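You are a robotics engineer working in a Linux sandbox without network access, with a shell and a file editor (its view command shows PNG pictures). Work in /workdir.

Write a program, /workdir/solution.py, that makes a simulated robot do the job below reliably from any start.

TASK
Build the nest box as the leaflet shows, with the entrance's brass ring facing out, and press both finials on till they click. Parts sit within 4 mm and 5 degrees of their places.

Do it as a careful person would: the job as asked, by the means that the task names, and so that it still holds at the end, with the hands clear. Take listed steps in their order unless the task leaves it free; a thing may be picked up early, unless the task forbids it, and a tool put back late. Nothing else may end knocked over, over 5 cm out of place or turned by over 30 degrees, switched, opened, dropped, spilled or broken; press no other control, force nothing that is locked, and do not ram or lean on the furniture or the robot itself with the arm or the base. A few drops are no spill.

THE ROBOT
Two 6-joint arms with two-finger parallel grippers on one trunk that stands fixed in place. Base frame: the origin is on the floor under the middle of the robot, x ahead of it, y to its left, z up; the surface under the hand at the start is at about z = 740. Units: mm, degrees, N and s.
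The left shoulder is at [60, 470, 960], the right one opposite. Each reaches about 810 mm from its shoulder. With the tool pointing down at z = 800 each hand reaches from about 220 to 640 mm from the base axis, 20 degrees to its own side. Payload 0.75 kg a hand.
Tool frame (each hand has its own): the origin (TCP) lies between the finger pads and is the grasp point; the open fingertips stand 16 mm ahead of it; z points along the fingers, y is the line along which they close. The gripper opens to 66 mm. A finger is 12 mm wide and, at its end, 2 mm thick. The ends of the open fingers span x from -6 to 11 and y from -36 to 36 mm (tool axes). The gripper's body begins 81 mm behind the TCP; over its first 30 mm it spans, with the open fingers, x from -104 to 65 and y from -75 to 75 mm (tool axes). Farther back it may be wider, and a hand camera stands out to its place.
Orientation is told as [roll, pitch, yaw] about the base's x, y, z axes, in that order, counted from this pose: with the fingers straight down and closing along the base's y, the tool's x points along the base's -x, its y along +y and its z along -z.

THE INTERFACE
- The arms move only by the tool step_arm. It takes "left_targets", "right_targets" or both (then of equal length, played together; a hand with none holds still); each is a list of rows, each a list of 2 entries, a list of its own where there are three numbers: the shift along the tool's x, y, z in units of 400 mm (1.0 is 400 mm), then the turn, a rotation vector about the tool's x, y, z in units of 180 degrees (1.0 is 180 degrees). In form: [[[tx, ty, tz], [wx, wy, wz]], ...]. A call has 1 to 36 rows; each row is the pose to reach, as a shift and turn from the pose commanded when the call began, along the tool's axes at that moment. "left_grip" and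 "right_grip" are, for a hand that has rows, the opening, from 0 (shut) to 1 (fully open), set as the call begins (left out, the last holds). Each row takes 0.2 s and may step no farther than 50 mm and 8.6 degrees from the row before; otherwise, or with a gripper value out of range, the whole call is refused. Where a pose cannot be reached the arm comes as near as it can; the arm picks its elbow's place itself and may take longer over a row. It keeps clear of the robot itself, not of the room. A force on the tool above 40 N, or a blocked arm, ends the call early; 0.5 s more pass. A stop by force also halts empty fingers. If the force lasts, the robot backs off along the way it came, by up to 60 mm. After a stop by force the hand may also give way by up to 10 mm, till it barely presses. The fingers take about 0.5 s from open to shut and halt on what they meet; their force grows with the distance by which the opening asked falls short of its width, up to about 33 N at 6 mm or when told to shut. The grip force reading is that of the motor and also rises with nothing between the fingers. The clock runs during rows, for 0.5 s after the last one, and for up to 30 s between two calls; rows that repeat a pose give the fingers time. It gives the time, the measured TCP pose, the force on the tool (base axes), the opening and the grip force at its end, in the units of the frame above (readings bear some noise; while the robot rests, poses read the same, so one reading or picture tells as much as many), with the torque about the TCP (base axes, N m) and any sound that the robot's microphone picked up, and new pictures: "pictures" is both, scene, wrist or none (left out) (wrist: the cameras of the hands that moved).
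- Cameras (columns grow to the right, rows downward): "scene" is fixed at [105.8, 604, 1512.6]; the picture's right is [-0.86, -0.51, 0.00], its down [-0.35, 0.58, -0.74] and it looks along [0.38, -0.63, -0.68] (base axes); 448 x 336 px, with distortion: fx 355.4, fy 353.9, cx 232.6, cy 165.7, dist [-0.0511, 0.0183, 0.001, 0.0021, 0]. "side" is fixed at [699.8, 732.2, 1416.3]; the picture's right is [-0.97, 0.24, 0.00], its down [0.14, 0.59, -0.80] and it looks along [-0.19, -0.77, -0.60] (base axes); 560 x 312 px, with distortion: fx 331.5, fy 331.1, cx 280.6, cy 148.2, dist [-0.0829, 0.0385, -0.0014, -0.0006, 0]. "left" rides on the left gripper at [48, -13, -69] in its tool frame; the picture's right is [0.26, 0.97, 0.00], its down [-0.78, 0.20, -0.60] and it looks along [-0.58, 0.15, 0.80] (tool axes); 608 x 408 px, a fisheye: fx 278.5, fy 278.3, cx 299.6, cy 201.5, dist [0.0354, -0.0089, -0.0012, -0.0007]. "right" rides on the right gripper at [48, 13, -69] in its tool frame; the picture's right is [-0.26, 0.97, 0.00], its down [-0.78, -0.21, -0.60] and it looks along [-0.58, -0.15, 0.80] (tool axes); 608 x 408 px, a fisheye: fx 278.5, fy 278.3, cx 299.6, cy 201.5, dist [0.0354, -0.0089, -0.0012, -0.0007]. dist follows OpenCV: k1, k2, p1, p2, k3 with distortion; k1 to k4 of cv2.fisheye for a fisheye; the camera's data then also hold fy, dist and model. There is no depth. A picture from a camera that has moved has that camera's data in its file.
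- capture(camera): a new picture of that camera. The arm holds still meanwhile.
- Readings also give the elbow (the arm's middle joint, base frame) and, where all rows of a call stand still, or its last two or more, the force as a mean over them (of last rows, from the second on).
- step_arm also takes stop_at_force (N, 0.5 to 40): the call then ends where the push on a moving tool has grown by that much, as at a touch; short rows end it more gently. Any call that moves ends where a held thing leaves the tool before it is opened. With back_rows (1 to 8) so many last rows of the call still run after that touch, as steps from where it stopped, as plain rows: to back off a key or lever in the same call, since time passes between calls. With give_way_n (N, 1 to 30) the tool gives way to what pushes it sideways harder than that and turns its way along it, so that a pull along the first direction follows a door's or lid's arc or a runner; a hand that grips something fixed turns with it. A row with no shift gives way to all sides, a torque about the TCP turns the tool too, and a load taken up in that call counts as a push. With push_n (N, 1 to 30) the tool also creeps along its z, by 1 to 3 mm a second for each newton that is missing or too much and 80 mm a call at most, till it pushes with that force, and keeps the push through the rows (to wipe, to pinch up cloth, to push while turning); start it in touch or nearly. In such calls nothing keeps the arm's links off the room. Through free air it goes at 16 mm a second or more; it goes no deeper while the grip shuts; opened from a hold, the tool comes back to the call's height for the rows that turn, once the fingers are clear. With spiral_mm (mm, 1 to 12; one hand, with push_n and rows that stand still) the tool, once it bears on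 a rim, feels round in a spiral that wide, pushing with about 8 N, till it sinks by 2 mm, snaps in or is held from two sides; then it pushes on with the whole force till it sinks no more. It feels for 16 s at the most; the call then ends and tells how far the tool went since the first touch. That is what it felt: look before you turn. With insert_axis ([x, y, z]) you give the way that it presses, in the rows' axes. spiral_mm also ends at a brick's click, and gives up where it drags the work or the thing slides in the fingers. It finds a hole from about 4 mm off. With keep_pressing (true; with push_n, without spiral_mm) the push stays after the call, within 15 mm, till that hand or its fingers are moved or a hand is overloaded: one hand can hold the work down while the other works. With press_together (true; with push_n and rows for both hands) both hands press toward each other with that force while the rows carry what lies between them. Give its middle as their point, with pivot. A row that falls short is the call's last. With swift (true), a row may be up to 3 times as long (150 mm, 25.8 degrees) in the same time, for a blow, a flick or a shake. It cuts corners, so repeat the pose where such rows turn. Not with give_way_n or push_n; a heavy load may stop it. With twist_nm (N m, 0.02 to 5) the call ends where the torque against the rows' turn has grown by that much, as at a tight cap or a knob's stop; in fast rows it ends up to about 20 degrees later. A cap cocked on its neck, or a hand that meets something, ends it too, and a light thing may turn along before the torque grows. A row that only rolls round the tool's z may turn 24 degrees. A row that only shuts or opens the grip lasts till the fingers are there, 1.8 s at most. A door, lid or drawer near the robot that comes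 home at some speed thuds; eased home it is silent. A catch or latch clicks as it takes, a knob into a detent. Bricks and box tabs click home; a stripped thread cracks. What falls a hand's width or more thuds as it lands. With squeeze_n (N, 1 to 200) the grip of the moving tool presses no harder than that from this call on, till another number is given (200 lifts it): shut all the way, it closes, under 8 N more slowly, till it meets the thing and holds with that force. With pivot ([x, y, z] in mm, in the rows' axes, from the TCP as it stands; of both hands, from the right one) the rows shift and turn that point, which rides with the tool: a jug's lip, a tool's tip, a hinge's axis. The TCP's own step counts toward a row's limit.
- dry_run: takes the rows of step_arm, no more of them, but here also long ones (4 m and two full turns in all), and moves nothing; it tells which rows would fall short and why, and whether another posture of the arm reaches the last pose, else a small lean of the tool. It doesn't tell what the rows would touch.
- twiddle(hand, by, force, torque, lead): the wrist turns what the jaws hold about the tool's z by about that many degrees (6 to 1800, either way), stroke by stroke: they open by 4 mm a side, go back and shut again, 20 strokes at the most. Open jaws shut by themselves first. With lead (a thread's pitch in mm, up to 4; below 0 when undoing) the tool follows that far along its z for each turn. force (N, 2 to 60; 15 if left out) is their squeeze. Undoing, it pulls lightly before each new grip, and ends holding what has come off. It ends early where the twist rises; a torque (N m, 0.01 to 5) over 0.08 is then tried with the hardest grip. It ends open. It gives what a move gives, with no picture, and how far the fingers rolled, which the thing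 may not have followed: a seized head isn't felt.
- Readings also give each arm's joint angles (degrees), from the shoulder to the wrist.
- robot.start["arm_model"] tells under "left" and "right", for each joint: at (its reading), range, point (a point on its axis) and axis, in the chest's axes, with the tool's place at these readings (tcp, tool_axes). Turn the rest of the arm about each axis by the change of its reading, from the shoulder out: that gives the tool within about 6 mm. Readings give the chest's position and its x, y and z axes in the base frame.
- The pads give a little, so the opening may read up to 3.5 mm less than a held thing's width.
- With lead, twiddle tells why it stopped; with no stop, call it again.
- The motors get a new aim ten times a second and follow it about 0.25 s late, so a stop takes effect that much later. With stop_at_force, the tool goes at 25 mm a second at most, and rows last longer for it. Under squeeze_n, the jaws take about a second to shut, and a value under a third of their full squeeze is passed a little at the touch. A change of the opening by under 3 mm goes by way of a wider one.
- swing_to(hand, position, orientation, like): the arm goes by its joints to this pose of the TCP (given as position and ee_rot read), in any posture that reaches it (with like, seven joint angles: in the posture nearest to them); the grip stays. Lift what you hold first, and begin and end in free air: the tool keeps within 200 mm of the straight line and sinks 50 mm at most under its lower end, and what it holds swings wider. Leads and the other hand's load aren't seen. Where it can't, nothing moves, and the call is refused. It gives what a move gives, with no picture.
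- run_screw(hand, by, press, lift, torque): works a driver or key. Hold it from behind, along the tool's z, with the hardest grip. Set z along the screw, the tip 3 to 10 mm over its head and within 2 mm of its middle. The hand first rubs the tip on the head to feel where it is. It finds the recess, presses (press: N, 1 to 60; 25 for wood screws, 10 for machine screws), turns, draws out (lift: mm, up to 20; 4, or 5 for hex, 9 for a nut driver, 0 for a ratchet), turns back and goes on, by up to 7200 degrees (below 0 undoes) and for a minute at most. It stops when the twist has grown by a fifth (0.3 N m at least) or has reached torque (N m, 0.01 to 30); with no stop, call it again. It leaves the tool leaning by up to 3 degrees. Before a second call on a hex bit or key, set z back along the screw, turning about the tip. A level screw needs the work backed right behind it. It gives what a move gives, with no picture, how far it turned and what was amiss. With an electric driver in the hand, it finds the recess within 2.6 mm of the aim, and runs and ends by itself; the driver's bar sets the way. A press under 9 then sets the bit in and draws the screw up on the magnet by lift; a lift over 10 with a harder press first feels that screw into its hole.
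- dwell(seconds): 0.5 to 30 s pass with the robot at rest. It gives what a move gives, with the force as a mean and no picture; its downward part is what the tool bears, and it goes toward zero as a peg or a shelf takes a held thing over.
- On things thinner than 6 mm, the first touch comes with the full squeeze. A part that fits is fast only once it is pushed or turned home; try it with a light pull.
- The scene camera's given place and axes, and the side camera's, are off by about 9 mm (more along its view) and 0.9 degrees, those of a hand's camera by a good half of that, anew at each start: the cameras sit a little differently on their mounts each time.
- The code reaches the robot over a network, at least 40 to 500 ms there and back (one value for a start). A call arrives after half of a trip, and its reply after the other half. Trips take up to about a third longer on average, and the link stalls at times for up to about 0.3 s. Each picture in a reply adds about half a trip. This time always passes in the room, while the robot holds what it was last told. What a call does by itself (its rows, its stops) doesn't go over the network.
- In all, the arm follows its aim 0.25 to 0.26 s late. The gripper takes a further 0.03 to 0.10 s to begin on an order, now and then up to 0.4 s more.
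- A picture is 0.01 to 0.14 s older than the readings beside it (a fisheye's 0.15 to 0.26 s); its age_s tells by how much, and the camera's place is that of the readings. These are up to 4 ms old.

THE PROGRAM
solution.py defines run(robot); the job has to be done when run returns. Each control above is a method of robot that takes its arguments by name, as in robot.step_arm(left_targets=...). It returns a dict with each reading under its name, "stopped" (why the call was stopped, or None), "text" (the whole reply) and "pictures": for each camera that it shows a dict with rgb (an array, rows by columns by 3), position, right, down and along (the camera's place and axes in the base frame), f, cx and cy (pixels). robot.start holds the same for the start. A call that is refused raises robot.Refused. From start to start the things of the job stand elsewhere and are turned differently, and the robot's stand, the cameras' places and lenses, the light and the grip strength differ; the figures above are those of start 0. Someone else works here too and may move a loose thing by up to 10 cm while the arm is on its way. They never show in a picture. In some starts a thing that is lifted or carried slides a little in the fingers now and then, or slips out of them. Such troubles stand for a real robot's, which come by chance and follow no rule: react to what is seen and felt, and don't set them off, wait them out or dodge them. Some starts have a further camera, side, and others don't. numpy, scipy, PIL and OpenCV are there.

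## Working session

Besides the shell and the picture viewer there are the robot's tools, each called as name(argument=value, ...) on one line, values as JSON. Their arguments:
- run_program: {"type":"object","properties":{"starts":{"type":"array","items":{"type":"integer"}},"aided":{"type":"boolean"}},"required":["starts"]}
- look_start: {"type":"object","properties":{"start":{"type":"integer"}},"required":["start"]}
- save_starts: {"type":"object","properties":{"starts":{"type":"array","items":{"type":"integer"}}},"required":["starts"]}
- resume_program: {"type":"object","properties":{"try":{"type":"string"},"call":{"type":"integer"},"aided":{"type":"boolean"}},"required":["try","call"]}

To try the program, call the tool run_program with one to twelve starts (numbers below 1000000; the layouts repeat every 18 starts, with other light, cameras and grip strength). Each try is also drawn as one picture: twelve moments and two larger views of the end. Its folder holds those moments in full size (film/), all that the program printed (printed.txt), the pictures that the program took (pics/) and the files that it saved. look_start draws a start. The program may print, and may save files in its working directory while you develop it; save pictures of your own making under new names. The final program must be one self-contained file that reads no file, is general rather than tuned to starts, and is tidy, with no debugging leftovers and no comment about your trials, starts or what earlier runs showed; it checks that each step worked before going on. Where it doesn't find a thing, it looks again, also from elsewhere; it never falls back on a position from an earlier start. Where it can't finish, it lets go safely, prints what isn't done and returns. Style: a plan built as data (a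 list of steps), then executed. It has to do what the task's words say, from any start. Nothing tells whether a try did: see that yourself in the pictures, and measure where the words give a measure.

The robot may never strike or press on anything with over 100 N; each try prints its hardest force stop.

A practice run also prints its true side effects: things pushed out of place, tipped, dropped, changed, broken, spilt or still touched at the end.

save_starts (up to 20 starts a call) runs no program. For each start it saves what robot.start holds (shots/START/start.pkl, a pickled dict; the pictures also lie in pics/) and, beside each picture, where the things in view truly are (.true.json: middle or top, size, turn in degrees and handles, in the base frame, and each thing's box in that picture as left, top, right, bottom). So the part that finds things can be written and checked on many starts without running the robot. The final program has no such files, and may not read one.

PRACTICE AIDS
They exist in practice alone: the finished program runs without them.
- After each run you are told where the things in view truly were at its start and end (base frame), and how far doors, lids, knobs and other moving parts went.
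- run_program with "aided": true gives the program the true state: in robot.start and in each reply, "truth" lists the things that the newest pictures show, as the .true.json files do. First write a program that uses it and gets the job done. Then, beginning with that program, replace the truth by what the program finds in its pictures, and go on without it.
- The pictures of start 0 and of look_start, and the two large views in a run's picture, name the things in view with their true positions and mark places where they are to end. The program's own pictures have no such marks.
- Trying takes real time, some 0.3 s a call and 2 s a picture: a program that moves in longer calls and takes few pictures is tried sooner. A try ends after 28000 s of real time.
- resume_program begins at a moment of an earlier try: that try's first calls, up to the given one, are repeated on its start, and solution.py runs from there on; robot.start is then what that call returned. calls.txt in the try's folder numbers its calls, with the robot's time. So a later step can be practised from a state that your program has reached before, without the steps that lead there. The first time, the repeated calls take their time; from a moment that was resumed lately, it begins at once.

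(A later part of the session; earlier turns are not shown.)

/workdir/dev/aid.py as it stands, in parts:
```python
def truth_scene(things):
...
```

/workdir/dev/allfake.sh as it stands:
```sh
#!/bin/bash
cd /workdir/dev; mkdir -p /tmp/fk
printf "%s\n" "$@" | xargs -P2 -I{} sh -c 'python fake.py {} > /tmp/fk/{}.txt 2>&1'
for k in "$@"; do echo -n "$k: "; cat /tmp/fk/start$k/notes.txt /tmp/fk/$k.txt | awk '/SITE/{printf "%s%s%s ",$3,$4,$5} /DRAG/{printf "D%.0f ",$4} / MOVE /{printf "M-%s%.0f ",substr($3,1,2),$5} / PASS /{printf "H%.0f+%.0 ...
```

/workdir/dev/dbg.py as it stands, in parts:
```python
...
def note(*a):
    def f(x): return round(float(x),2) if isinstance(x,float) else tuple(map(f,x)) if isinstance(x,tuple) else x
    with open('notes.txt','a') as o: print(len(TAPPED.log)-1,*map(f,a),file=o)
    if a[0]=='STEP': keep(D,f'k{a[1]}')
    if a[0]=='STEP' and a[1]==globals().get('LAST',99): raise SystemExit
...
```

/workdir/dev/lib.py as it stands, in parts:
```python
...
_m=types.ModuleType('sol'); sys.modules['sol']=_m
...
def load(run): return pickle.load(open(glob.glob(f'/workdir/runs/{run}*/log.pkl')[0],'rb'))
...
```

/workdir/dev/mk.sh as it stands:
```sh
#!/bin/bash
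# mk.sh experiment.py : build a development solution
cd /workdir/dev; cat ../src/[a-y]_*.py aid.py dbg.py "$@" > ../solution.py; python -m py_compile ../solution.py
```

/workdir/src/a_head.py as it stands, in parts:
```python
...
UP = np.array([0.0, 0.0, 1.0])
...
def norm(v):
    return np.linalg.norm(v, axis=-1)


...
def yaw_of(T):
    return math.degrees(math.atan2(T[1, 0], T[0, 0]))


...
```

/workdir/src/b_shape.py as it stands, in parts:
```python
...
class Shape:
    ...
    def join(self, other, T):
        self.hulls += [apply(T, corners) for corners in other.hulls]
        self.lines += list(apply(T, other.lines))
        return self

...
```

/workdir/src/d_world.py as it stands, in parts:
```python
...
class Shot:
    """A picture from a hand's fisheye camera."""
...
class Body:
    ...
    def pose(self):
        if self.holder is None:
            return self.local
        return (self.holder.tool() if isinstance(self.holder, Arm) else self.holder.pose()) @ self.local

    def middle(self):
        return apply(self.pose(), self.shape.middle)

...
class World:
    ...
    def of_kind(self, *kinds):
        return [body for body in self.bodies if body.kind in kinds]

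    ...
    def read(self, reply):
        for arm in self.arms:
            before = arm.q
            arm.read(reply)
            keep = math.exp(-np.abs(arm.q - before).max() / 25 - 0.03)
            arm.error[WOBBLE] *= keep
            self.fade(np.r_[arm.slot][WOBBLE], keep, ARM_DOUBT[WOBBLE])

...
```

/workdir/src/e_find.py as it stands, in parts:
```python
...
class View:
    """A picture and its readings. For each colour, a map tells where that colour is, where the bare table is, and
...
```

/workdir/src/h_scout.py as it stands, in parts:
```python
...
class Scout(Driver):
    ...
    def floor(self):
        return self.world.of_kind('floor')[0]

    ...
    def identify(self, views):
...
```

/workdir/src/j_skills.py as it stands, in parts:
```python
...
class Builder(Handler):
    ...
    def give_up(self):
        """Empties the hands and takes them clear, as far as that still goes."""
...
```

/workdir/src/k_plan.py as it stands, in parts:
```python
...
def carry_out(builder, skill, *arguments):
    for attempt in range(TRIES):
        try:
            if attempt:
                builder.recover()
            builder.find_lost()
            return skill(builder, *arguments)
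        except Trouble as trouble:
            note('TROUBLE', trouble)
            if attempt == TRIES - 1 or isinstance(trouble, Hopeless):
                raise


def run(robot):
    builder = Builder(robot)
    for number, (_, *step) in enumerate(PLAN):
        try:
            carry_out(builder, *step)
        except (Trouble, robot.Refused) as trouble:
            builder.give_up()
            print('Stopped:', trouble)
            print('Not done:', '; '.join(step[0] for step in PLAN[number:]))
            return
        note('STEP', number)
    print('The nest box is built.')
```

```bash
cd /workdir; sed -n 1,260p src/j_skills.py
```

```text
# ---------------------------------------------------------------- handling

class Handler(Scout):

    def hold_look(self, arm, *questions, slip=1.0):
        """Measures anew how the part lies between the fingers."""
        part = arm.held
        self.world.loosen(part, SLIP * slip, pad_frame(part))
        self.audit(self.look(arm, slid(part), *questions))
        note('  held', part.fit, twist_of(part.local @ arm.grip.T), arm.width)

    def take(self, arm, part, grip, tight=False):
        world, planned = self.world, part.pose() @ grip.T
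        self.reach(arm, [backed(planned), planned], grip.loosed if tight else grip.open)
        if part.carrier():
            questions = [slid(part)]
        else:
            questions = [shoved(part.holder), settled(part)] if part.holder else [shoved(part, [5])]
        self.audit(self.look(arm, *questions))
        goal = part.pose() @ grip.T
        note('  sighted', part.fit, part.marks.seen, miss_of(planned, goal))
        astray = part.fit < 0.45 or norm(goal[:3, 3] - planned[:3, 3]) > 14
        part.lost = astray and part.holder is None
        if astray or any(body.lost for body in world.bodies):
            raise Trouble('things are not where they were')
        axis = unit(goal[:3, 3] - backed(goal)[:3, 3])
        near = shifted(goal, -axis * (RUN + 12))
        self.glide(arm, near, trust=0.8)
        self.glide(arm, goal, 4, near, trust=0.6)
        for _ in range(4):
            across, along = stray(arm.tool(), goal, apply(goal, PAD), axis)
            note('  at grip', across, along)
            if across < 1.8 and abs(along) < 1.8:
                break
            self.run_up(arm, goal, axis, 0.6)
        self.close_on(arm, part, grip, max(across, abs(along)) < 5)

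    def close_on(self, arm, part, grip, there=True):
        width = arm.width
        if there:
            self.grip(arm, 0)
        note('  width', arm.width, self.reply[arm.name + '_finger_force'])
        if not there or not self.gripped(arm, grip):
            self.let_go(arm, width)
            self.world.loosen(part, ON_TABLE * 3)
            part.lost = part.holder is None
            raise Trouble('the fingers did not get hold of the %s' % part.kind)
        off = twist_of(inv(grip.T) @ inv(part.pose()) @ arm.tool()) * [1, 0, 1, 0, 1, 0]
        local = inv(grip.T @ nudge(off))
        part.origin = (part.holder, part.local)
        self.world.put(part, local, [1.2, 0.3, 1.2, 1, 1.5, 1], arm, inv(local) @ pose(PAD))
        arm.held, arm.grip = part, grip

    @staticmethod
    def gripped(arm, grip):
        return abs(arm.width + 1 - grip.width) < 3.5

    def let_go(self, arm, width, aside=0 * UP):
        arm.held = None
        self.glide(arm, shifted(arm.tool(), aside), width=width, rest=2, trust=0)
        self.glide(arm, backed(arm.tool()), 9)

    def lift(self, arm):
        self.glide(arm, shifted(arm.tool(), UP * LIFT), 7)
        before = arm.held.middle()[2]
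        self.hold_look(arm)
        if before - arm.held.middle()[2] > 4:
            self.glide(arm, shifted(arm.tool(), UP * (before - arm.held.middle()[2])), 7)

    def carry(self, arm, *poses):
        self.reach(arm, [T @ inv(arm.held.local) for T in poses])
        self.hold_look(arm)

    def lower(self, arm, goal):
        """Lets the part down to the pose goal and lets go of it there."""
        world, part = self.world, arm.held
        self.carry(arm, shifted(goal, UP * LIFT), goal)
        self.glide(arm, shifted(goal, UP * 22) @ inv(part.local), 8)
        self.glide(arm, shifted(goal, -UP) @ inv(part.local), 3, trust=0)
        miss = miss_of(part.pose(), goal)
        note('  down', miss)
        if miss[2] < -3:
            self.push(arm, -3 * UP, part.middle())
        self.relax(arm)
        miss *= [1, 1, 0, 0, 0, 1]
        world.lay(part, pose(goal[:3, 3] - miss[:3], turn(-miss[3:]) @ goal[:3, :3]))
        self.let_go(arm, arm.grip.open)
        self.audit(self.look(arm, shoved(part)))
        note('MOVED', part.fit, miss_of(part.pose(), goal))

    def set_down(self, move, goal):
        price, part, arm, grip, _ = move
        note('MOVE', part.kind, arm.name, price, grip.T[:3, 3], part.middle(), goal[:2, 3], yaw_of(goal))
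        self.take(arm, part, grip)
        self.lift(arm)
        self.lower(arm, goal)

    def pass_on(self, first, second, T):
        """One hand takes a part and holds it out for the other."""
        note('PASS', first.arm.name, first.price, second.price, T[:3, 3], first.grip.T[:3, 2], second.grip.T[:3, 2])
        part, giver = first.part, first.arm
        self.take(giver, part, first.grip)
        origin = part.origin
        self.lift(giver)
        self.park(second.arm)
        self.carry(giver, T)
        self.take(second.arm, part, second.grip)
        part.origin = origin
        self.let_go(giver, first.grip.open + 10)
        self.park(giver)

    def drag(self, move, goal):
        world = self.world
        price, floor, arm, grip, _ = move
        note('DRAG', arm.name, price, grip.T[:3, 3])
        self.take(arm, floor, grip)
        world.hand_over(floor, None)
        self.glide(arm, shifted(goal @ grip.T, UP * 2), 6, trust=0)
        self.relax(arm)
        there = arm.tool() @ inv(grip.T)
        world.put(floor, pose((*there[:2, 3], TABLE), rz(yaw_of(there))), ON_TABLE * [2, 2, 1, 1, 1, 8], None,
                  pose(grip.T[:3, 3]))
        self.let_go(arm, grip.loosed)
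        self.audit(self.look(arm, shoved(floor)))
        note('floor', floor.fit, twist_of(floor.pose()), twist_of(goal))

    def find_lost(self):
        for body in self.world.bodies:
            if body.lost:
                self.relocate(body)

    def seek_dropped(self, part):
        world = self.world
        world.put(part, part.origin[1], found_doubt(part.kind), part.origin[0])
        self.inspect(part.middle(), shoved(part))
        if part.fit < 0.55:
            if part.kind not in LYING:
                raise Hopeless('the %s has fallen where it cannot be picked up' % part.kind)
            part.lost = True


# ---------------------------------------------------------------- putting together

TAP, LEAN, CLICK_FORCES = 8.5, 16.0, (6, 10, 15, 21, 28)


def leaning(place, side, angle, edge, height):
    """A wall's pose over its grooves when it leans to one side; edge and height tell where its lowest edge is."""
    return place.T @ pose((0, side * edge, place.depth + height), rx(-side * angle)) @ pose((0, -4 * side, 0))


class Fitting:
    """The work of putting the part that an arm holds into its place."""

    def __init__(self, builder, arm, base, place, same):
        self.builder, self.world, self.arm = builder, builder.world, arm
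        self.base, self.place, self.same = base, place, same
        self.part, self.grip, self.helper = arm.held, arm.grip, self.world.other(arm)
        self.sights, self.runs = [], 0
        self.axis = builder.floor.pose()[:3, :3] @ place.axis
        self.start = place.at(place.depth)
        if place.depth > 100:
            self.side = min((1, -1), key=lambda side: arm.strain(self.tool(leaning(place, side, LEAN, 1, RUN))))
            self.start = leaning(place, self.side, LEAN, 1, 0)

    def tool(self, T):
        """The tool's pose that puts the part at T in the floor board's frame."""
        return self.place.frame(self.world) @ T @ self.same @ inv(self.part.local)

    def mouth(self):
        return apply(self.place.frame(self.world), self.place.mouth)

    def off(self, T):
        return stray(self.arm.tool(), self.tool(T), self.mouth(), self.axis)

    def depth(self):
        return self.off(self.place.at(self.place.depth))[1]

    def state(self):
        return twist_of(inv(self.place.frame(self.world) @ self.place.T) @ self.part.pose() @ inv(self.same))

    def come(self, past, trust):
        self.builder.run_up(self.arm, self.tool(self.start), self.axis, trust, self.mouth().mean(0), past)

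    def push(self, force):
        self.builder.push(self.arm, self.axis * force, self.mouth().mean(0))

    def course(self):
        """Poses of the tool all along the way that it will go."""
        place = self.place
        tools = [self.tool(place.at(out)) for out in np.linspace(place.depth + RUN, 0, 2 + int(place.depth / 50))]
        return [shifted(self.tool(self.start), -self.axis * (HOVER + RUN))] + tools + [backed(tools[-1])]

    def watch(self, anew=False, slip=0.4, enough=0.85):
        """Looks at the part and its place with the other hand's camera, if need be from several sides; tells whether
        both could be made out."""
        builder, part = self.builder, self.part
        self.world.loosen(part, SLIP * slip, pad_frame(part))
        for elsewhere in (anew, True, True):
            if elsewhere:
                postures = [self.arm.q] + [builder.joints(self.arm, T) for T in self.course()]
                builder.face(self.helper, self.mouth() - self.axis * 5, 170,
                             lambda way: 60 * abs(way @ self.axis - 0.6), shun=self.sights[-2:], others=postures)
                self.sights.append(unit(self.mouth().mean(0) - self.helper.camera()[:3, 3]))
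            builder.audit(builder.look(self.helper, slid(part, enough), shoved(self.base)))
            note('  watched', part.fit, self.world.clarity(self.base).fit, self.state(), self.sights[-1] if elsewhere else '')
            if min(part.fit, self.world.clarity(self.base).fit) > 0.55:
                return True
            if self.base.lost:
                break
        return False

    def make_sure(self, anew):
        if not self.watch(anew):
            self.base.lost |= self.base.kind == 'floor' and self.world.clarity(self.base).fit < 0.5
            raise Trouble('could not make out the %s at its place' % self.part.kind)

    def bring(self):
        """Takes the part to above its place, with room to spare in case it has slid down on the way."""
        builder, course = self.builder, self.course()
        above = shifted(course[0], UP * 22)
        builder.reach(self.arm, course if self.arm.solve(above) is None else [above] + course)
        builder.hold_look(self.arm, shoved(self.base))
        fit, seen, _, _ = self.world.clarity(self.base)
        if self.base.lost:
            builder.relocate(self.base)
            self.bring()
        elif self.part.fit < 0.6 or (seen > 60 and fit < 0.5):
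            self.make_sure(True)

    def hover(self, anew):
        self.come(-HOVER - 3, 0.8)
        self.make_sure(anew)
        for _ in range(4):
            self.come(-HOVER, 0.5)
            note('  hover', self.off(self.start))
            if self.off(self.start)[0] < 1.6:
                break

    def rock_in(self):
        """Dips the leaning wall's lowest edge into the grooves, draws it against their side and rights the wall."""
        arm, builder = self.arm, self.builder
        steps = [(LEAN, 1, h, 0) for h in (1.5, -1)] + [(LEAN, 1, -1.5, dip) for dip in (2, 4)]
        steps += [(LEAN, edge, -1.5, 4) for edge in (4, 7, 10, 13)]
        steps += [(LEAN * left, edge, h, 5) for left, edge, h in zip(
            np.linspace(0.9, 0, 10), (13, 12, 11, 10, 10, 9, 8, 7, 5, 4), np.linspace(-2, -7, 10))]
        lever = math.radians(norm((self.mouth().mean(0) - arm.shoulder)[:2]))
        path = [builder.joints(arm, self.tool(leaning(self.place, self.side, *step))) + [0, dip / lever, 0, 0, 0, 0]
                for *step, dip in steps]
        builder.follow(arm, path, trust=0)

    def enter(self):
        """Tries to start the part in its place; tells whether it went in."""
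        if self.place.depth > 100:
            self.rock_in()
        else:
            self.come(TAP, 0)
            if 1.2 < self.depth() < 5:
```

```bash
cd /workdir; sed -n 261,500p src/j_skills.py
```

```text
                note('  half', self.state())
                self.push(5)
        self.world.jostle(self.base)
        note('  felt', self.state())
        if self.place.depth > 20 and self.depth() > 4:
            self.builder.hold_look(self.arm, slip=2)
            if not self.watch(enough=0.7) or self.off(self.place.at(self.place.depth))[0] > 5:
                note('  tap', self.state(), 'beside')
                return False
        note('  tap', self.state(), 'IN' if self.depth() > 4.5 else '--')
        return self.depth() > 4.5

    def drive_home(self):
        """Takes the part the rest of the way; tells whether it sits."""
        arm, builder, depth = self.arm, self.builder, self.place.depth
        home, out = self.tool(self.place.T), depth - self.depth()
        while out > 0:
            step = min(out + 1, 32)
            builder.glide(arm, shifted(home, -self.axis * (out - step)), 5, shifted(home, -self.axis * out), trust=0)
            out -= step
            note('  in', out, self.state(), arm.force)
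            if depth - self.depth() - out > 9:
                break
        for force in CLICK_FORCES if self.place.kind == 'finial' else (2.5 if self.place.kind == 'perch' else 4, 7):
            if self.clicked() or (force == 7 and self.depth() > depth + 1.2 - self.place.slack):
                break
            self.push(force)
            note('  push', force, self.state(), arm.force, arm.width)
        builder.relax(arm)
        self.world.jostle(self.base)
        seen = self.watch(slip=1.5, enough=0.6)
        if not self.sits():
            self.builder.hold_look(self.arm, slip=2)
        note('  seated', self.state(), seen, self.sits())
        return self.clicked() or (seen and self.sits())

    def clicked(self):
        return self.place.kind == 'finial' and any('snap' in sound or 'click' in sound for sound in self.builder.sounds)

    def sits(self):
        across, along = self.off(self.place.T)
        return across < 5 and along > -self.place.slack

    def withdraw(self):
        out = max(0.0, self.depth()) + HOVER + 4
        self.builder.glide(self.arm, shifted(self.arm.tool(), -self.axis * out), 6, trust=0)
        self.builder.hold_look(self.arm, slip=2)
        self.builder.glide(self.arm, self.course()[0], 12)

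    def insert(self):
        across, along = self.off(self.place.at(self.place.depth))
        if across < 15 and -HOVER < along < self.place.depth + 5:
            if along > 4.5 and self.drive_home():
                return
            self.withdraw()
        self.bring()
        for attempt in range(6):
            self.hover(attempt % 2 == 0)
            if self.enter() and self.drive_home():
                return
            self.withdraw()
        raise Trouble('the %s would not go into its place' % self.place.kind)

    def stays(self):
        """Looks whether the part that has been let go is still in its place."""
        builder, part, place = self.builder, self.part, self.place
        self.world.loosen(part, np.ones(6))
        for arm in (self.arm, self.helper):
            builder.audit(builder.look(arm, settled(part)))
            goal = place.frame(self.world) @ place.T @ self.same
            across, along = stray(part.pose(), goal, self.mouth() + self.axis * place.depth, self.axis)
            note('DONE', part.fit, part.marks.seen, across, along, self.state())
            if part.fit > 0.45 and across < 5 and along > -3:
                return True
        return False

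    def run(self):
        self.runs += 1
        self.builder.sounds.clear()
        regripped = not self.arm.held
        if regripped:
            self.builder.take(self.arm, self.part, self.grip, tight=True)
        self.insert()
        self.world.hand_over(self.part, self.base)
        self.builder.let_go(self.arm, self.grip.loosed, -self.axis * (3 if self.place.kind == 'roof' else 0))
        if not self.stays() and not regripped:
            raise Trouble('the %s did not stay in its place' % self.place.kind)


class Builder(Handler):

    def __init__(self, robot):
        super().__init__(robot)
        self.site, self.failed, self.fitting = None, set(), None

    def untried(self, arm, grip):
        return not grip.loose and (arm, grip) not in self.failed

    def fetch(self, place):
        """Takes a part in a grip that will do for its place, and tells that move."""
        world = self.world
        for _ in range(3):
            frame = place.frame(world)
            parts = [part for part in world.of_kind(place.kind) if part.home is None]
            target, sources = seat(world, parts[0], place, frame), [resting(world, part, part.pose()) for part in parts]
            move = min(filter(None, (cheapest(source, target, self.untried) for source in sources)),
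                       key=lambda move: move.price, default=None)
            direct = move.price if move else math.inf
            if direct < 8:
                break
            if place.kind not in ('finial', 'perch'):
                price, first, second, T = min((passing(source, target, self.untried) for source in sources),
                                              key=lambda option: option[0])
                if price + 3 < direct:
                    self.failed.add((second.arm, second.grip))
                    self.pass_on(first, second, T)
                    return second
            if place.kind not in LYING:
                break
            area = footprint(self.floor.shape, frame)
            price, first, spot = min((staging(world, part, place, frame, area) for part in parts),
                                     key=lambda option: option[0])
            if price >= direct:
                break
            self.set_down(first, spot)
            self.find_lost()
        if move is None:
            raise Trouble('found no way to take the %s to its place' % place.kind)
        note('FIT', place.kind, round(move.price, 1), move.arm.name, move.part.middle(), 'z',
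             (move.part.pose() @ move.grip.T)[:3, 2], move.grip.T[:3, 3])
        self.failed.add((move.arm, move.grip))
        self.take(move.arm, move.part, move.grip)
        self.lift(move.arm)
        return move

    def fit(self, place):
        if self.fitting is None:
            move = self.fetch(place)
            self.fitting = Fitting(self, move.arm, self.floor, place, SAME[place.kind][move.way])
        self.fitting.run()
        self.fitting.part.home, self.fitting = place.T @ self.fitting.same, None
        self.world.jostle(self.floor, 0.2)
        self.failed.clear()

    def put_back(self, arm):
        """Returns the part in the hand to where it came from, or else leaves it on the table."""
        part = arm.held
        holder, local = part.origin
        if holder is not None:
            return Fitting(self, arm, holder, Berth(part.kind, holder, local), np.eye(4)).run()
        if arm.strain(local @ inv(part.local)) == math.inf:
            return self.set_aside(arm)
        return self.lower(arm, local)

    def set_aside(self, arm):
        world, part = self.world, arm.held
        for _, T in free_spots(world, part, footprint(HOUSE, self.floor.pose())):
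            spot = resting(world, part, T)
            move = cheapest(spot, spot, lambda other, grip: other is arm and grip is arm.grip)
            if move and move.price < 20:
                return self.lower(arm, T @ SAME[part.kind][move.way])
        raise Trouble('found nowhere to put the %s down' % part.kind)

    def recover(self):
        """Makes ready for another try. A part that is on its way to its place gets a second run in the same grip."""
        fitting = self.fitting
        for arm in self.world.arms:
            part = arm.held
            if part is self.floor:
                part.lost = True
                self.let_go(arm, arm.grip.loosed)
            elif part and not self.holds(arm):
                self.fitting = None
                self.let_go(arm, arm.grip.open)
                self.seek_dropped(part)
            elif part and not (fitting and (fitting.runs < 2 or not self.returnable(arm))):
                self.fitting = None
                self.put_back(arm)
        if fitting and fitting is self.fitting and not fitting.arm.held and fitting.runs > 1:
            self.fitting = None
            self.seek_dropped(fitting.part)

    @staticmethod
    def returnable(arm):
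        holder, local = arm.held.origin
        return holder is None or arm.strain(holder.pose() @ local @ inv(arm.held.local)) < 20

    def give_up(self):
        """Empties the hands and takes them clear, as far as that still goes."""
        for arm, skill in itertools.product(self.world.arms, (self.put_back, self.set_aside)):
            if arm.held:
                with contextlib.suppress(Trouble, self.robot.Refused):
                    skill(arm)
        with contextlib.suppress(Trouble, self.robot.Refused):
            self.retire()

    def clear_site(self, places):
        """Chooses a site within reach of both arms and sets aside the parts that lie in the way."""
        world, floor = self.world, self.floor
        self.site = site = site_for(world)
        note('SITE', site[:2, 3])
        for _ in range(10):
            self.find_lost()
            swept = footprint(floor.shape, floor.pose(), site)
            parts = [part for part in world.of_kind(*LYING) if in_way(world, part, site, swept)]
            if not parts:
                return
            for part in parts:
                place = next(place for place in places if place.kind == part.kind)
                _, move, spot = staging(world, part, place, site, swept)
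                if move:
                    self.set_down(move, spot)
                    break
            else:
                break
        raise Trouble('found no way to clear the table')

    def prepare(self, places):
        """Draws the floor board to a cleared site."""
        world, floor = self.world, self.floor
        self.clear_site(places)
        for _ in range(5):
            self.find_lost()
            miss = miss_of(floor.pose(), self.site)
            if norm(miss[:3]) < 12 and abs(miss[5]) < 5:
                return
            source = Station(world, floor, [[floor.pose()]])
            for share in (1, 0.6, 0.3):
                goal = blend(floor.pose(), self.site, share)
                move = cheapest(source, Station(world, floor, [[blend(floor.pose(), goal, 0.5), goal]]))
                if move:
                    self.drag(move, goal)
                    break
        raise Trouble('the floor board could not be brought within reach')

    def retire(self):
        for arm in sorted(self.world.arms, key=lambda arm: -arm.tool()[2, 3]):
            self.park(arm)
```

```bash
cd /workdir; cat dev/t17.py; echo ------; cat dev/c7.py; echo -----; cat dev/replay.py; ls runs | tr '\n' ' '; cat dev/fake.py | head -80
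```

```text
from replay import *
m=build('/workdir/bak/src18'); R=Replay('018_start45',48)
hunt=m.Scout.hunt
def h2(d,kind,views):
    taken = [m.footprint(body.shape, body.pose()) for body in d.world.bodies if body.middle()[2] > 0]
    T,s,marks=m.LIKENESS[kind].hunt(views,d.world.table,taken)
    print(R.n,kind,len(views),None if T is None else (T[:2,3].round(),round(m.yaw_of(T))),round(float(s),2),marks)
    if kind=='gable' and len(views)>=20: pickle.dump((d.world,views),open('/tmp/v45.pkl','wb')); raise Over
    return T if marks[0]+2*marks[1]>(0.6 if kind=='leaflet' else 1.15) else None
m.Scout.hunt=h2
try: m.run(R)
except Over: print('over',R.n)
print([(t['name'],t['centre'],t['yaw']) for t in start_truth(45) if 'gable' in t['name'] or 'roof' in t['name']])
------
from c1 import *
import lib
np.set_printoptions(precision=0)
lib._m.note=lambda *a:print(*a)
TR=pickle.load(open('truths.pkl','rb'))
for k in map(int,sys.argv[1:]):
    d=None; V=[]; t0=time.time()
    for name,r in views(f'/workdir/runs/016_start{k}'):
        if d is None: d=Scout(types.SimpleNamespace(start=r)); w=d.world
        V.append(View(w.arms[name=='right'],Shot(r['pictures'][name]),r))
    d.reply=r; d.further_views=lambda v:iter(()); d.observe=lambda *a,**k:None
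    try: d.identify(V)
    except Trouble as e: print(e)
    tr=truth_scene(TR[k%18]); off=(d.floor.pose()-tr[[t[0] for t in tr].index('floor')][1])[:3,3]; bad=[]
    for kind,T in [t for t in tr if w.of_kind(t[0])]:
        b=min(w.of_kind(kind),key=lambda b:norm((b.pose()-T)[:3,3])); e=(b.pose()-T)[:3,3]-off; p={'post':360,'perch':360,'entrance':360,'finial':1,'floor':90}.get(kind,180)
        dy=(yaw_of(b.pose())-yaw_of(T)+p/2)%p-p/2
        if norm(e)>3.5 or abs(dy)>4.5: bad.append((kind,e,round(dy)))
    print(k,off,bad,[b.middle()[:2] for b in w.of_kind('finial')],round(time.time()-t0))
    d.world.arms[0].held=None; pickle.dump([(b.kind,b.pose()) for b in w.bodies]+[('table',w.table)],open(f'/workdir/dev/found{k%18}.pkl','wb'))
-----
"""feeds the logged replies of a run to a build of the program"""
from lib import *
import shutil
class Over(BaseException): pass
class Replay:
    class Refused(Exception): pass
    def __init__(s,run,upto=10**9): s.log=load(run); s.start=s.log[0][2]; s.n=0; s.upto=upto
    def __getattr__(s,name):
        def f(**kw):
            s.n+=1
            if s.n>=min(len(s.log),s.upto): raise Over
            assert s.log[s.n][0]==name,(s.n,name,s.log[s.n][0])
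            return s.log[s.n][2]
        return f
def build(src='/workdir/src'):
    m=types.ModuleType('prog'); sys.modules['prog']=m
    for f in sorted(glob.glob(src+'/[a-y]_*.py')): exec(compile(open(f).read(),f,'exec'),m.__dict__)
    m.note=lambda *a:None
    return m
002_start2 003_start1 004_start1 004_start3 005_start1 006_start15 007_start15 008_start0 008_start1 008_start2 008_start3 008_start4 008_start5 009_start15 010_start15 011_start0 011_start15 011_start17 011_start6 012_start2 013_start0 013_start1 013_start2 013_start3 014_start0 015_start0 015_start15 015_start2 015_start3 016_start18 016_start19 016_start20 016_start21 016_start22 016_start23 016_start25 016_start26 016_start28 016_start30 016_start31 016_start34 017_start36 017_start38 017_start46 017_start49 018_start39 018_start40 018_start41 018_start43 018_start45 018_start49 018_start50 018_start56 from lib import *
import lib, shutil
class Fake:
    """kinematics only; pictures are blank"""
    class Refused(Exception): pass
    def __init__(s,k):
        s.start=pickle.load(open(f'/workdir/shots/{k}/start.pkl','rb')); s.w=World(s.start); s.t=0
        s.cmd={a.name:a.read_pose(s.start) for a in s.w.arms}; s.width={a.name:66. for a in s.w.arms}; s.pics=0
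    def reply(s):
        from scipy.spatial.transform import Rotation as Rot
        r=dict(time=s.t,stopped=None,text='',pictures={})
        for a in s.w.arms:
            T=s.cmd[a.name]; q=a.solve_plain(T); n=a.name
            r.update({n+'_position':T[:3,3].tolist(),n+'_ee_rot':Rot.from_matrix(T[:3,:3]@DOWN).as_euler('xyz',degrees=True).tolist(),n+'_joint angles':np.insert(q,2,0).tolist(),n+'_gripper_width':s.width[n],n+'_force':[0,0,0],n+'_finger_force':0})
        return r
    def step_arm(s,**kw):
        for n in s.cmd:
            if n+'_targets' in kw:
                B=s.cmd[n]; assert 1<=len(kw[n+'_targets'])<=36
                for t,w in kw[n+'_targets']:
                    T=B@pose(np.array(t)*400,turn(np.array(w)*180)); d=twist_of(inv(s.cmd[n])@T); assert norm(d[:3])<50 and norm(d[3:])<8.6; s.cmd[n]=T; s.t+=.2
                if n+'_grip' in kw: s.width[n]=kw[n+'_grip']*66 or s.want
        s.t+=.8; return s.reply()
def setup(k,F):
    g={}; exec(compile(open('/workdir/solution.py').read(),'solution.py','exec'),g); g['FRICTION']*=0; g['STIFFNESS']*=1e4
    def look(d,arm,*q):
        F.pics+=1
        for b in d.world.bodies: b.marks=g["Marks"](1.,100,50.,50.)
        return True
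    B=g['Builder']; B.look=look; B.audit=lambda *a:None; co=B.close_on
    def close_on(d,arm,part,grip,there=True): F.want=grip.width-1; co(d,arm,part,grip,there)
    B.close_on=close_on
    def survey(d):
        w=d.world; f=f'/workdir/dev/found{k}.pkl'; ts=truth_scene(pickle.load(open('/workdir/dev/truths.pkl','rb'))[k]); rnd=np.random.default_rng(int(os.environ.get('SEED',0)))
        x=[T for kind,T in ts if kind=='post rack'][0][0,3]-222; w.table=np.array([[x,-560],[x+600,-560],[x+600,650],[x,650]],np.float32)
        if os.path.exists(f): ts=[t for t in ts if t[0]!='finial']+[t for t in pickle.load(open(f,'rb')) if t[0] in('finial','leaflet')]
        off=rnd.normal(size=3)*[5,5,0]*(os.environ.get('SEED','0')!='0'); w.table=w.table+off[:2].astype(np.float32)
        for kind,T in ts: w.add(kind,shifted(T,off),ON_TABLE)
        f=d.floor; f.local=pose(f.local[:3,3],rz((yaw_of(f.local)+45)%90-45))
        if len(w.of_kind('finial'))<2: del g['PLAN'][-2]
        for a in w.arms: d.park(a)
    g['PLAN'][0]=('survey',survey); return g
if __name__=='__main__':
    k=int(sys.argv[1]); D='/tmp/fk/start%d'%k; shutil.rmtree(D,True); os.makedirs(D); os.chdir(D); F=Fake(k)
    setup(k,F)['run'](F); print('pics',F.pics)
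```

```bash
cd /workdir; python - <<'E'
import re
p='src/k_plan.py'; s=open(p).read()
s=s.replace('''        except Trouble as trouble:
            note('TROUBLE', trouble)
''','''        except (Trouble, builder.robot.Refused) as trouble:
            note('TROUBLE', trouble)
''')
s=s.replace('''        except (Trouble, robot.Refused) as trouble:
            builder.give_up()
''','''        except Exception as trouble:
            note('GIVE UP', __import__('traceback').format_exc())
            builder.give_up()
''')
open(p,'w').write(s)
p='src/j_skills.py'; s=open(p).read()
s=s.replace("contextlib.suppress(Trouble, self.robot.Refused)","contextlib.suppress(Exception)")
open(p,'w').write(s)
E
cd dev; cat > c8.py <<'E'
from lib import *
import lib
np.set_printoptions(precision=0)
marks=[]
lib._m.note=lambda *a:marks.append(a)
TR=pickle.load(open('truths.pkl','rb'))
for run in sys.argv[1:]:
    k=int(run.split('start')[1]); L=load(run); d=Scout(types.SimpleNamespace(start=L[0][2])); w=d.world; t0=time.time(); marks.clear()
    V=[View(a,Shot(L[0][2]['pictures'][a.name]),L[0][2]) for a in w.arms]
    for n,kw,r in L[1:]:
        if n=='capture' and len(V)<10: V.append(View(w.arms[kw['camera']=='right'],Shot(r['pictures'][kw['camera']]),r)); d.reply=r
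    d.further_views=lambda v:iter(()); d.face=lambda *a,**k:False
    try: d.identify(V)
    except Trouble as e: print(e)
    tr=truth_scene(TR[k%18]); off=(d.floor.pose()-tr[[t[0] for t in tr].index('floor')][1])[:3,3]; bad=[]
    for kind,T in [t for t in tr if w.of_kind(t[0])]:
        b=min(w.of_kind(kind),key=lambda b:norm((b.pose()-T)[:3,3])); e=(b.pose()-T)[:3,3]-off; p={'post':360,'perch':360,'entrance':360,'finial':1,'floor':90}.get(kind,180)
        dy=(yaw_of(b.pose())-yaw_of(T)+p/2)%p-p/2
        if norm(e)>3.5 or abs(dy)>4.5: bad.append((kind,e,round(dy)))
    print(run,off,bad,[(b.middle()[:2],round(yaw_of(b.pose()))) for b in w.of_kind('leaflet')],round(time.time()-t0))
    print('    ',' '.join('%s %.2f/%.2f'%(a[1][:2],a[2],a[3]) for a in marks if a[0]=='  hunt'))
E
(python c8.py 018_start45 018_start39 018_start40 018_start41 018_start43 018_start50 018_start56 017_start36 017_start38 017_start46 > /tmp/a.txt 2>&1 &  python c8.py 018_start49 016_start18 016_start19 016_start20 016_start21 016_start22 016_start23 016_start25 016_start26 016_start28 016_start30 016_start31 016_start34 > /tmp/b.txt 2>&1; wait); cat /tmp/a.txt /tmp/b.txt
```

```text
Traceback (most recent call last):
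  File "/workdir/dev/c8.py", line 13, in <module>
    try: d.identify(V)
         ~~~~~~~~~~^^^
  File "/workdir/src/h_scout.py", line 172, in identify
    list(self.review(views))
    ~~~~^^^^^^^^^^^^^^^^^^^^
  File "/workdir/src/h_scout.py", line 47, in review
    world.read(view.reply)
    ~~~~~~~~~~^^^^^^^^^^^^
  File "/workdir/src/d_world.py", line 267, in read
    arm.read(reply)
    ~~~~~~~~^^^^^^^
  File "/workdir/src/c_kin.py", line 31, in read
    read = np.array(reply[self.name + '_joint angles'])[[0, 1, 3, 4, 5, 6]]
                    ~~~~~^^^^^^^^^^^^^^^^^^^^^^^^^^^^^
KeyError: 'left_joint angles'
Traceback (most recent call last):
  File "/workdir/dev/c8.py", line 13, in <module>
    try: d.identify(V)
         ~~~~~~~~~~^^^
  File "/workdir/src/h_scout.py", line 172, in identify
    list(self.review(views))
    ~~~~^^^^^^^^^^^^^^^^^^^^
  File "/workdir/src/h_scout.py", line 47, in review
    world.read(view.reply)
    ~~~~~~~~~~^^^^^^^^^^^^
  File "/workdir/src/d_world.py", line 267, in read
    arm.read(reply)
    ~~~~~~~~^^^^^^^
  File "/workdir/src/c_kin.py", line 31, in read
    read = np.array(reply[self.name + '_joint angles'])[[0, 1, 3, 4, 5, 6]]
                    ~~~~~^^^^^^^^^^^^^^^^^^^^^^^^^^^^^
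KeyError: 'left_joint angles'
```

```bash
cd /workdir/dev; python - <<'E'
s=open('c8.py').read()
s=s.replace("""        if n=='capture' and len(V)<10: V.append(View(w.arms[kw['camera']=='right'],Shot(r['pictures'][kw['camera']]),r)); d.reply=r
""","""        if len(V)>=10: break
        if n=='capture': V.append(View(w.arms[kw['camera']=='right'],Shot(r['pictures'][kw['camera']]),d.reply))
        else:
            d.reply=r
            for c in ('left','right'):
                if c in r['pictures']: V.append(View(w.arms[c=='right'],Shot(r['pictures'][c]),r))
""")
open('c8.py','w').write(s)
E
(python c8.py 018_start45 018_start39 018_start40 018_start41 018_start43 018_start50 018_start56 017_start36 017_start38 017_start46 > /tmp/a.txt 2>&1 &  python c8.py 018_start49 016_start18 016_start19 016_start20 016_start21 016_start22 016_start23 016_start25 016_start26 016_start28 016_start30 016_start31 016_start34 > /tmp/b.txt 2>&1; wait); cat /tmp/a.txt /tmp/b.txt
```

```text
Still running in the background as job /tmp/bash_jobs.1000/a2af1720ab1c (pid 7512).
```

```bash
cat /tmp/a.txt /tmp/b.txt | sed 's/array//g' | cut -c1-260
```

```text
018_start45 [ 7.  1. -0.] [] [(([ 880., -310.]), -13)] 79
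     wh 0.67/0.16 wo 0.96/0.51 wo 0.97/0.47 te 0.88/0.51 wh 0.95/0.63 wo 1.00/0.39 wo 1.00/0.47 re 1.00/0.76 re 1.00/0.76 wo 0.99/0.51
could not tell which wall is the entrance
018_start39 [-5. -1. -0.] [('wall', ([ 4.,  1., -0.]), 1), ('wall rack', ([ 6.,  1., -0.]), 2)] [(([ 752., -178.]), 3)] 35
     wh 0.63/0.18 wo 1.00/0.65 wo 1.00/0.47 te 0.94/0.64
018_start40 [ 1. -7. -0.] [('wall', ([ 4.,  1., -0.]), -1), ('wall', ([ 5.,  1., -0.]), -1), ('roof', ([-3., -1., -0.]), -1), ('roof', ([-3., -1., -0.]), -1), ('ridge', ([-6., -2.,  0.]), -1), ('wall rack', ([4., 1., 0.]), -1), ('roof rack', ([-4., -0.,  0.]),
     wh 0.60/0.42 wo 1.00/0.55 wo 0.98/0.41 te 0.79/0.72 wh 1.00/0.66 wo 1.00/0.47 wo 1.00/0.53 re 1.00/0.82 re 1.00/0.79 wo 1.00/0.46
018_start41 [-1.  2. -0.] [] [(([ 783., -105.]), -10)] 69
     wh 0.59/0.23 wo 0.98/0.53 wo 0.99/0.52 te 1.00/0.61 wh 1.00/0.66 wo 1.00/0.51 wo 0.97/0.45 re 1.00/0.65 re 1.00/0.79 wo 0.99/0.42
018_start43 [ 0.  2. -0.] [] [(([ 832., -233.]), 1)] 71
     wh 0.53/0.39 wo 1.00/0.61 wo 0.97/0.48 te 1.00/0.67 wh 0.96/0.71 wo 1.00/0.55 wo 1.00/0.51 re 1.00/0.78 re 1.00/0.77 wo 1.00/0.54
018_start50 [-3. -1. -0.] [] [(([ 845., -192.]), 5)] 68
     wh 0.72/0.43 wo 1.00/0.50 wo 0.92/0.42 te 0.98/0.58 wh 0.97/0.70 wo 1.00/0.50 wo 1.00/0.48 re 1.00/0.79 re 1.00/0.79 wo 1.00/0.42
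018_start56 [-0. -1. -0.] [] [(([ 844., -134.]), 10)] 64
     wh 0.63/0.26 wo 1.00/0.52 wo 0.85/0.44 te 1.00/0.65 wh 0.99/0.66 wo 1.00/0.62 wo 1.00/0.58 re 1.00/0.72 re 1.00/0.76 wo 0.99/0.51
017_start36 [-5. -0. -0.] [] [(([ 859., -157.]), 12)] 59
     wh 0.51/0.26 wo 1.00/0.55 wo 1.00/0.55 te 1.00/0.62 wh 1.00/0.69 wo 1.00/0.55 wo 1.00/0.52 re 1.00/0.75 re 1.00/0.53 wo 1.00/0.49
017_start38 [-0. -1. -0.] [] [(([ 847., -129.]), 12)] 68
     wh 0.79/0.44 wo 1.00/0.53 wo 0.75/0.38 te 0.96/0.65 wh 0.96/0.73 wo 1.00/0.61 wo 1.00/0.58 re 1.00/0.77 re 1.00/0.77 wo 0.98/0.44
017_start46 [-5. -1. -0.] [] [(([ 750., -366.]), 16)] 66
     wh 0.68/0.22 wo 0.87/0.63 wo 0.98/0.59 te 0.91/0.58 wh 1.00/0.69 wo 1.00/0.54 wo 1.00/0.54 re 1.00/0.82 re 1.00/0.73 wo 0.98/0.46
018_start49 [-9. -2. -0.] [] [(([ 740., -251.]), -3)] 82
     wh 0.90/0.15 wo 1.00/0.46 wo 0.95/0.49 te 1.00/0.58 wh 0.95/0.72 wo 1.00/0.59 wo 1.00/0.60 re 1.00/0.67 re 1.00/0.76 wo 1.00/0.46
016_start18 [-5.  1. -0.] [] [(([ 860., -151.]), 12)] 69
     wh 0.55/0.30 wo 0.97/0.57 wo 1.00/0.54 te 0.92/0.55 wh 1.00/0.67 wo 1.00/0.55 wo 1.00/0.52 re 1.00/0.73 re 1.00/0.54 wo 0.99/0.51
016_start19 [-4. -4. -0.] [] [(([ 772., -122.]), 9)] 69
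     wh 0.51/0.24 wo 0.92/0.60 wo 1.00/0.66 te 0.85/0.64 wh 0.97/0.70 wo 1.00/0.55 wo 0.98/0.49 re 1.00/0.68 re 1.00/0.55 wo 0.99/0.40
016_start20 [ 0.  0. -0.] [] [(([ 844., -133.]), 10)] 72
     wh 0.63/0.46 wo 1.00/0.63 wo 0.87/0.44 te 1.00/0.67 wh 0.96/0.67 wo 1.00/0.60 wo 1.00/0.56 re 1.00/0.75 re 1.00/0.80 wo 0.98/0.47
016_start21 [-4. -2. -0.] [('entrance', ([10.,  1., -0.]), 3), ('wall', ([ 9.,  0., -0.]), 1), ('wall', ([ 9.,  0., -0.]), 0), ('wall', ([ 9.,  0., -0.]), 0), ('wall rack', ([10.,  1.,  0.]), 1)] [(([ 751., -176.]), 3)] 67
     wh 0.50/0.20 wo 1.00/0.63 wo 0.93/0.53 te 0.93/0.64 wh 0.94/0.56 wo 1.00/0.53 wo 1.00/0.46 re 1.00/0.78 re 1.00/0.73 wo 0.99/0.45
016_start22 [ 2. -7. -0.] [('wall', ([ 4., -0., -0.]), -1), ('wall', ([ 4.,  0., -0.]), -1), ('wall', ([ 5.,  0., -0.]), 0), ('roof', ([-5., -1., -0.]), -1), ('roof', ([-4., -1., -0.]), -1), ('ridge', ([-6., -2.,  0.]), -1), ('wall rack', ([4., 0., 0.]), -1), 
     wh 0.68/0.37 wo 1.00/0.46 wo 0.72/0.50 te 0.71/0.72 wh 1.00/0.64 wo 1.00/0.48 wo 1.00/0.55 re 1.00/0.81 re 1.00/0.77 wo 0.99/0.51
016_start23 [-1.  4. -0.] [] [(([ 785., -103.]), -10)] 58
     wh 0.48/0.30 wo 1.00/0.52 wo 0.67/0.39 te 1.00/0.64 wh 1.00/0.68 wo 1.00/0.50 wo 1.00/0.50 re 1.00/0.65 re 1.00/0.82 wo 1.00/0.43
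016_start25 [ 2.  1. -0.] [] [(([ 834., -233.]), 1)] 62
     wh 0.40/0.31 wo 1.00/0.58 wo 0.97/0.47 te 0.96/0.65 wh 1.00/0.69 wo 1.00/0.52 wo 1.00/0.58 re 1.00/0.78 re 1.00/0.74 wo 0.97/0.34
016_start26 [-2.  4. -0.] [] [(([ 846., -162.]), -17)] 66
     wh 0.70/0.45 wo 1.00/0.55 wo 1.00/0.59 te 0.88/0.63 wh 0.97/0.75 wo 1.00/0.50 wo 1.00/0.57 re 1.00/0.78 re 1.00/0.81 wo 0.99/0.47
016_start28 [-4.  0.  0.] [] [(([ 755., -363.]), 17)] 64
     wh 0.59/0.37 wo 1.00/0.60 wo 0.95/0.50 te 0.92/0.52 wh 1.00/0.72 wo 1.00/0.55 wo 1.00/0.53 re 1.00/0.76 re 1.00/0.71 wo 0.98/0.45
016_start30 [ 3. -4. -0.] [] [(([ 743., -143.]), 4)] 66
     wh 0.67/0.23 wo 1.00/0.55 wo 0.67/0.36 te 1.00/0.74 wh 0.92/0.67 wo 1.00/0.57 wo 1.00/0.47 re 1.00/0.76 re 1.00/0.79 wo 1.00/0.46
016_start31 [-8.  1.  0.] [] [(([ 741., -251.]), -4)] 73
     wh 0.86/0.12 wo 0.82/0.59 wo 0.98/0.52 te 0.98/0.61 wh 0.96/0.69 wo 1.00/0.62 wo 1.00/0.57 re 1.00/0.75 re 1.00/0.73 wo 0.99/0.50
016_start34 [ 0. -1. -0.] [] [(([ 795., -231.]), 3)] 75
     wh 0.72/0.27 wo 1.00/0.53 wo 0.85/0.46 te 0.89/0.55 wh 0.98/0.65 wo 1.00/0.60 wo 1.00/0.51 re 1.00/0.67 re 0.69/0.31 wo 1.00/0.46
```

```bash
cd /workdir/dev; ./mk.sh && timeout 560 ./allfake.sh 0 3 9 14; cp -r /workdir/src /workdir/bak/src19
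```

```text
0: [375.35.] M-pe0 D1 pL2 pL0 pL1 pL2 wL8 wL6 wL0 eL0 pR1 gR2 M-ga4 gR1 rR0 H1+2 H4+2 fR2 fR1 t 947 cpu 98 pics 120
3: [365.45.] M-ga1 M-pe2 M-ri1 M-fi0 M-fi0 D0 pL1 pL0 pL0 pL0 wL5 wL2 wL0 eL0 pL0 gR1 M-ga5 gR1 rR0 H1+2 rL1 fL1 fR1 t 1087 cpu 174 pics 134
9: [375.-10.] M-pe1 D0 H4+8 pL1 pL2 pL3 H8+1 wL10 wL1 eL1 pL1 gR2 gR7 rR0 H1+2 rR3 fR1 t 928 cpu 114 pics 112
14: [365.45.] M-fi0 M-pe0 M-ri8 D2 pL1 pL0 pL0 pL1 wL5 wL2 wL0 eL0 pR2 gR6 gR6 rR0 H1+2 rL1 fL1 t 919 cpu 71 pics 116
```

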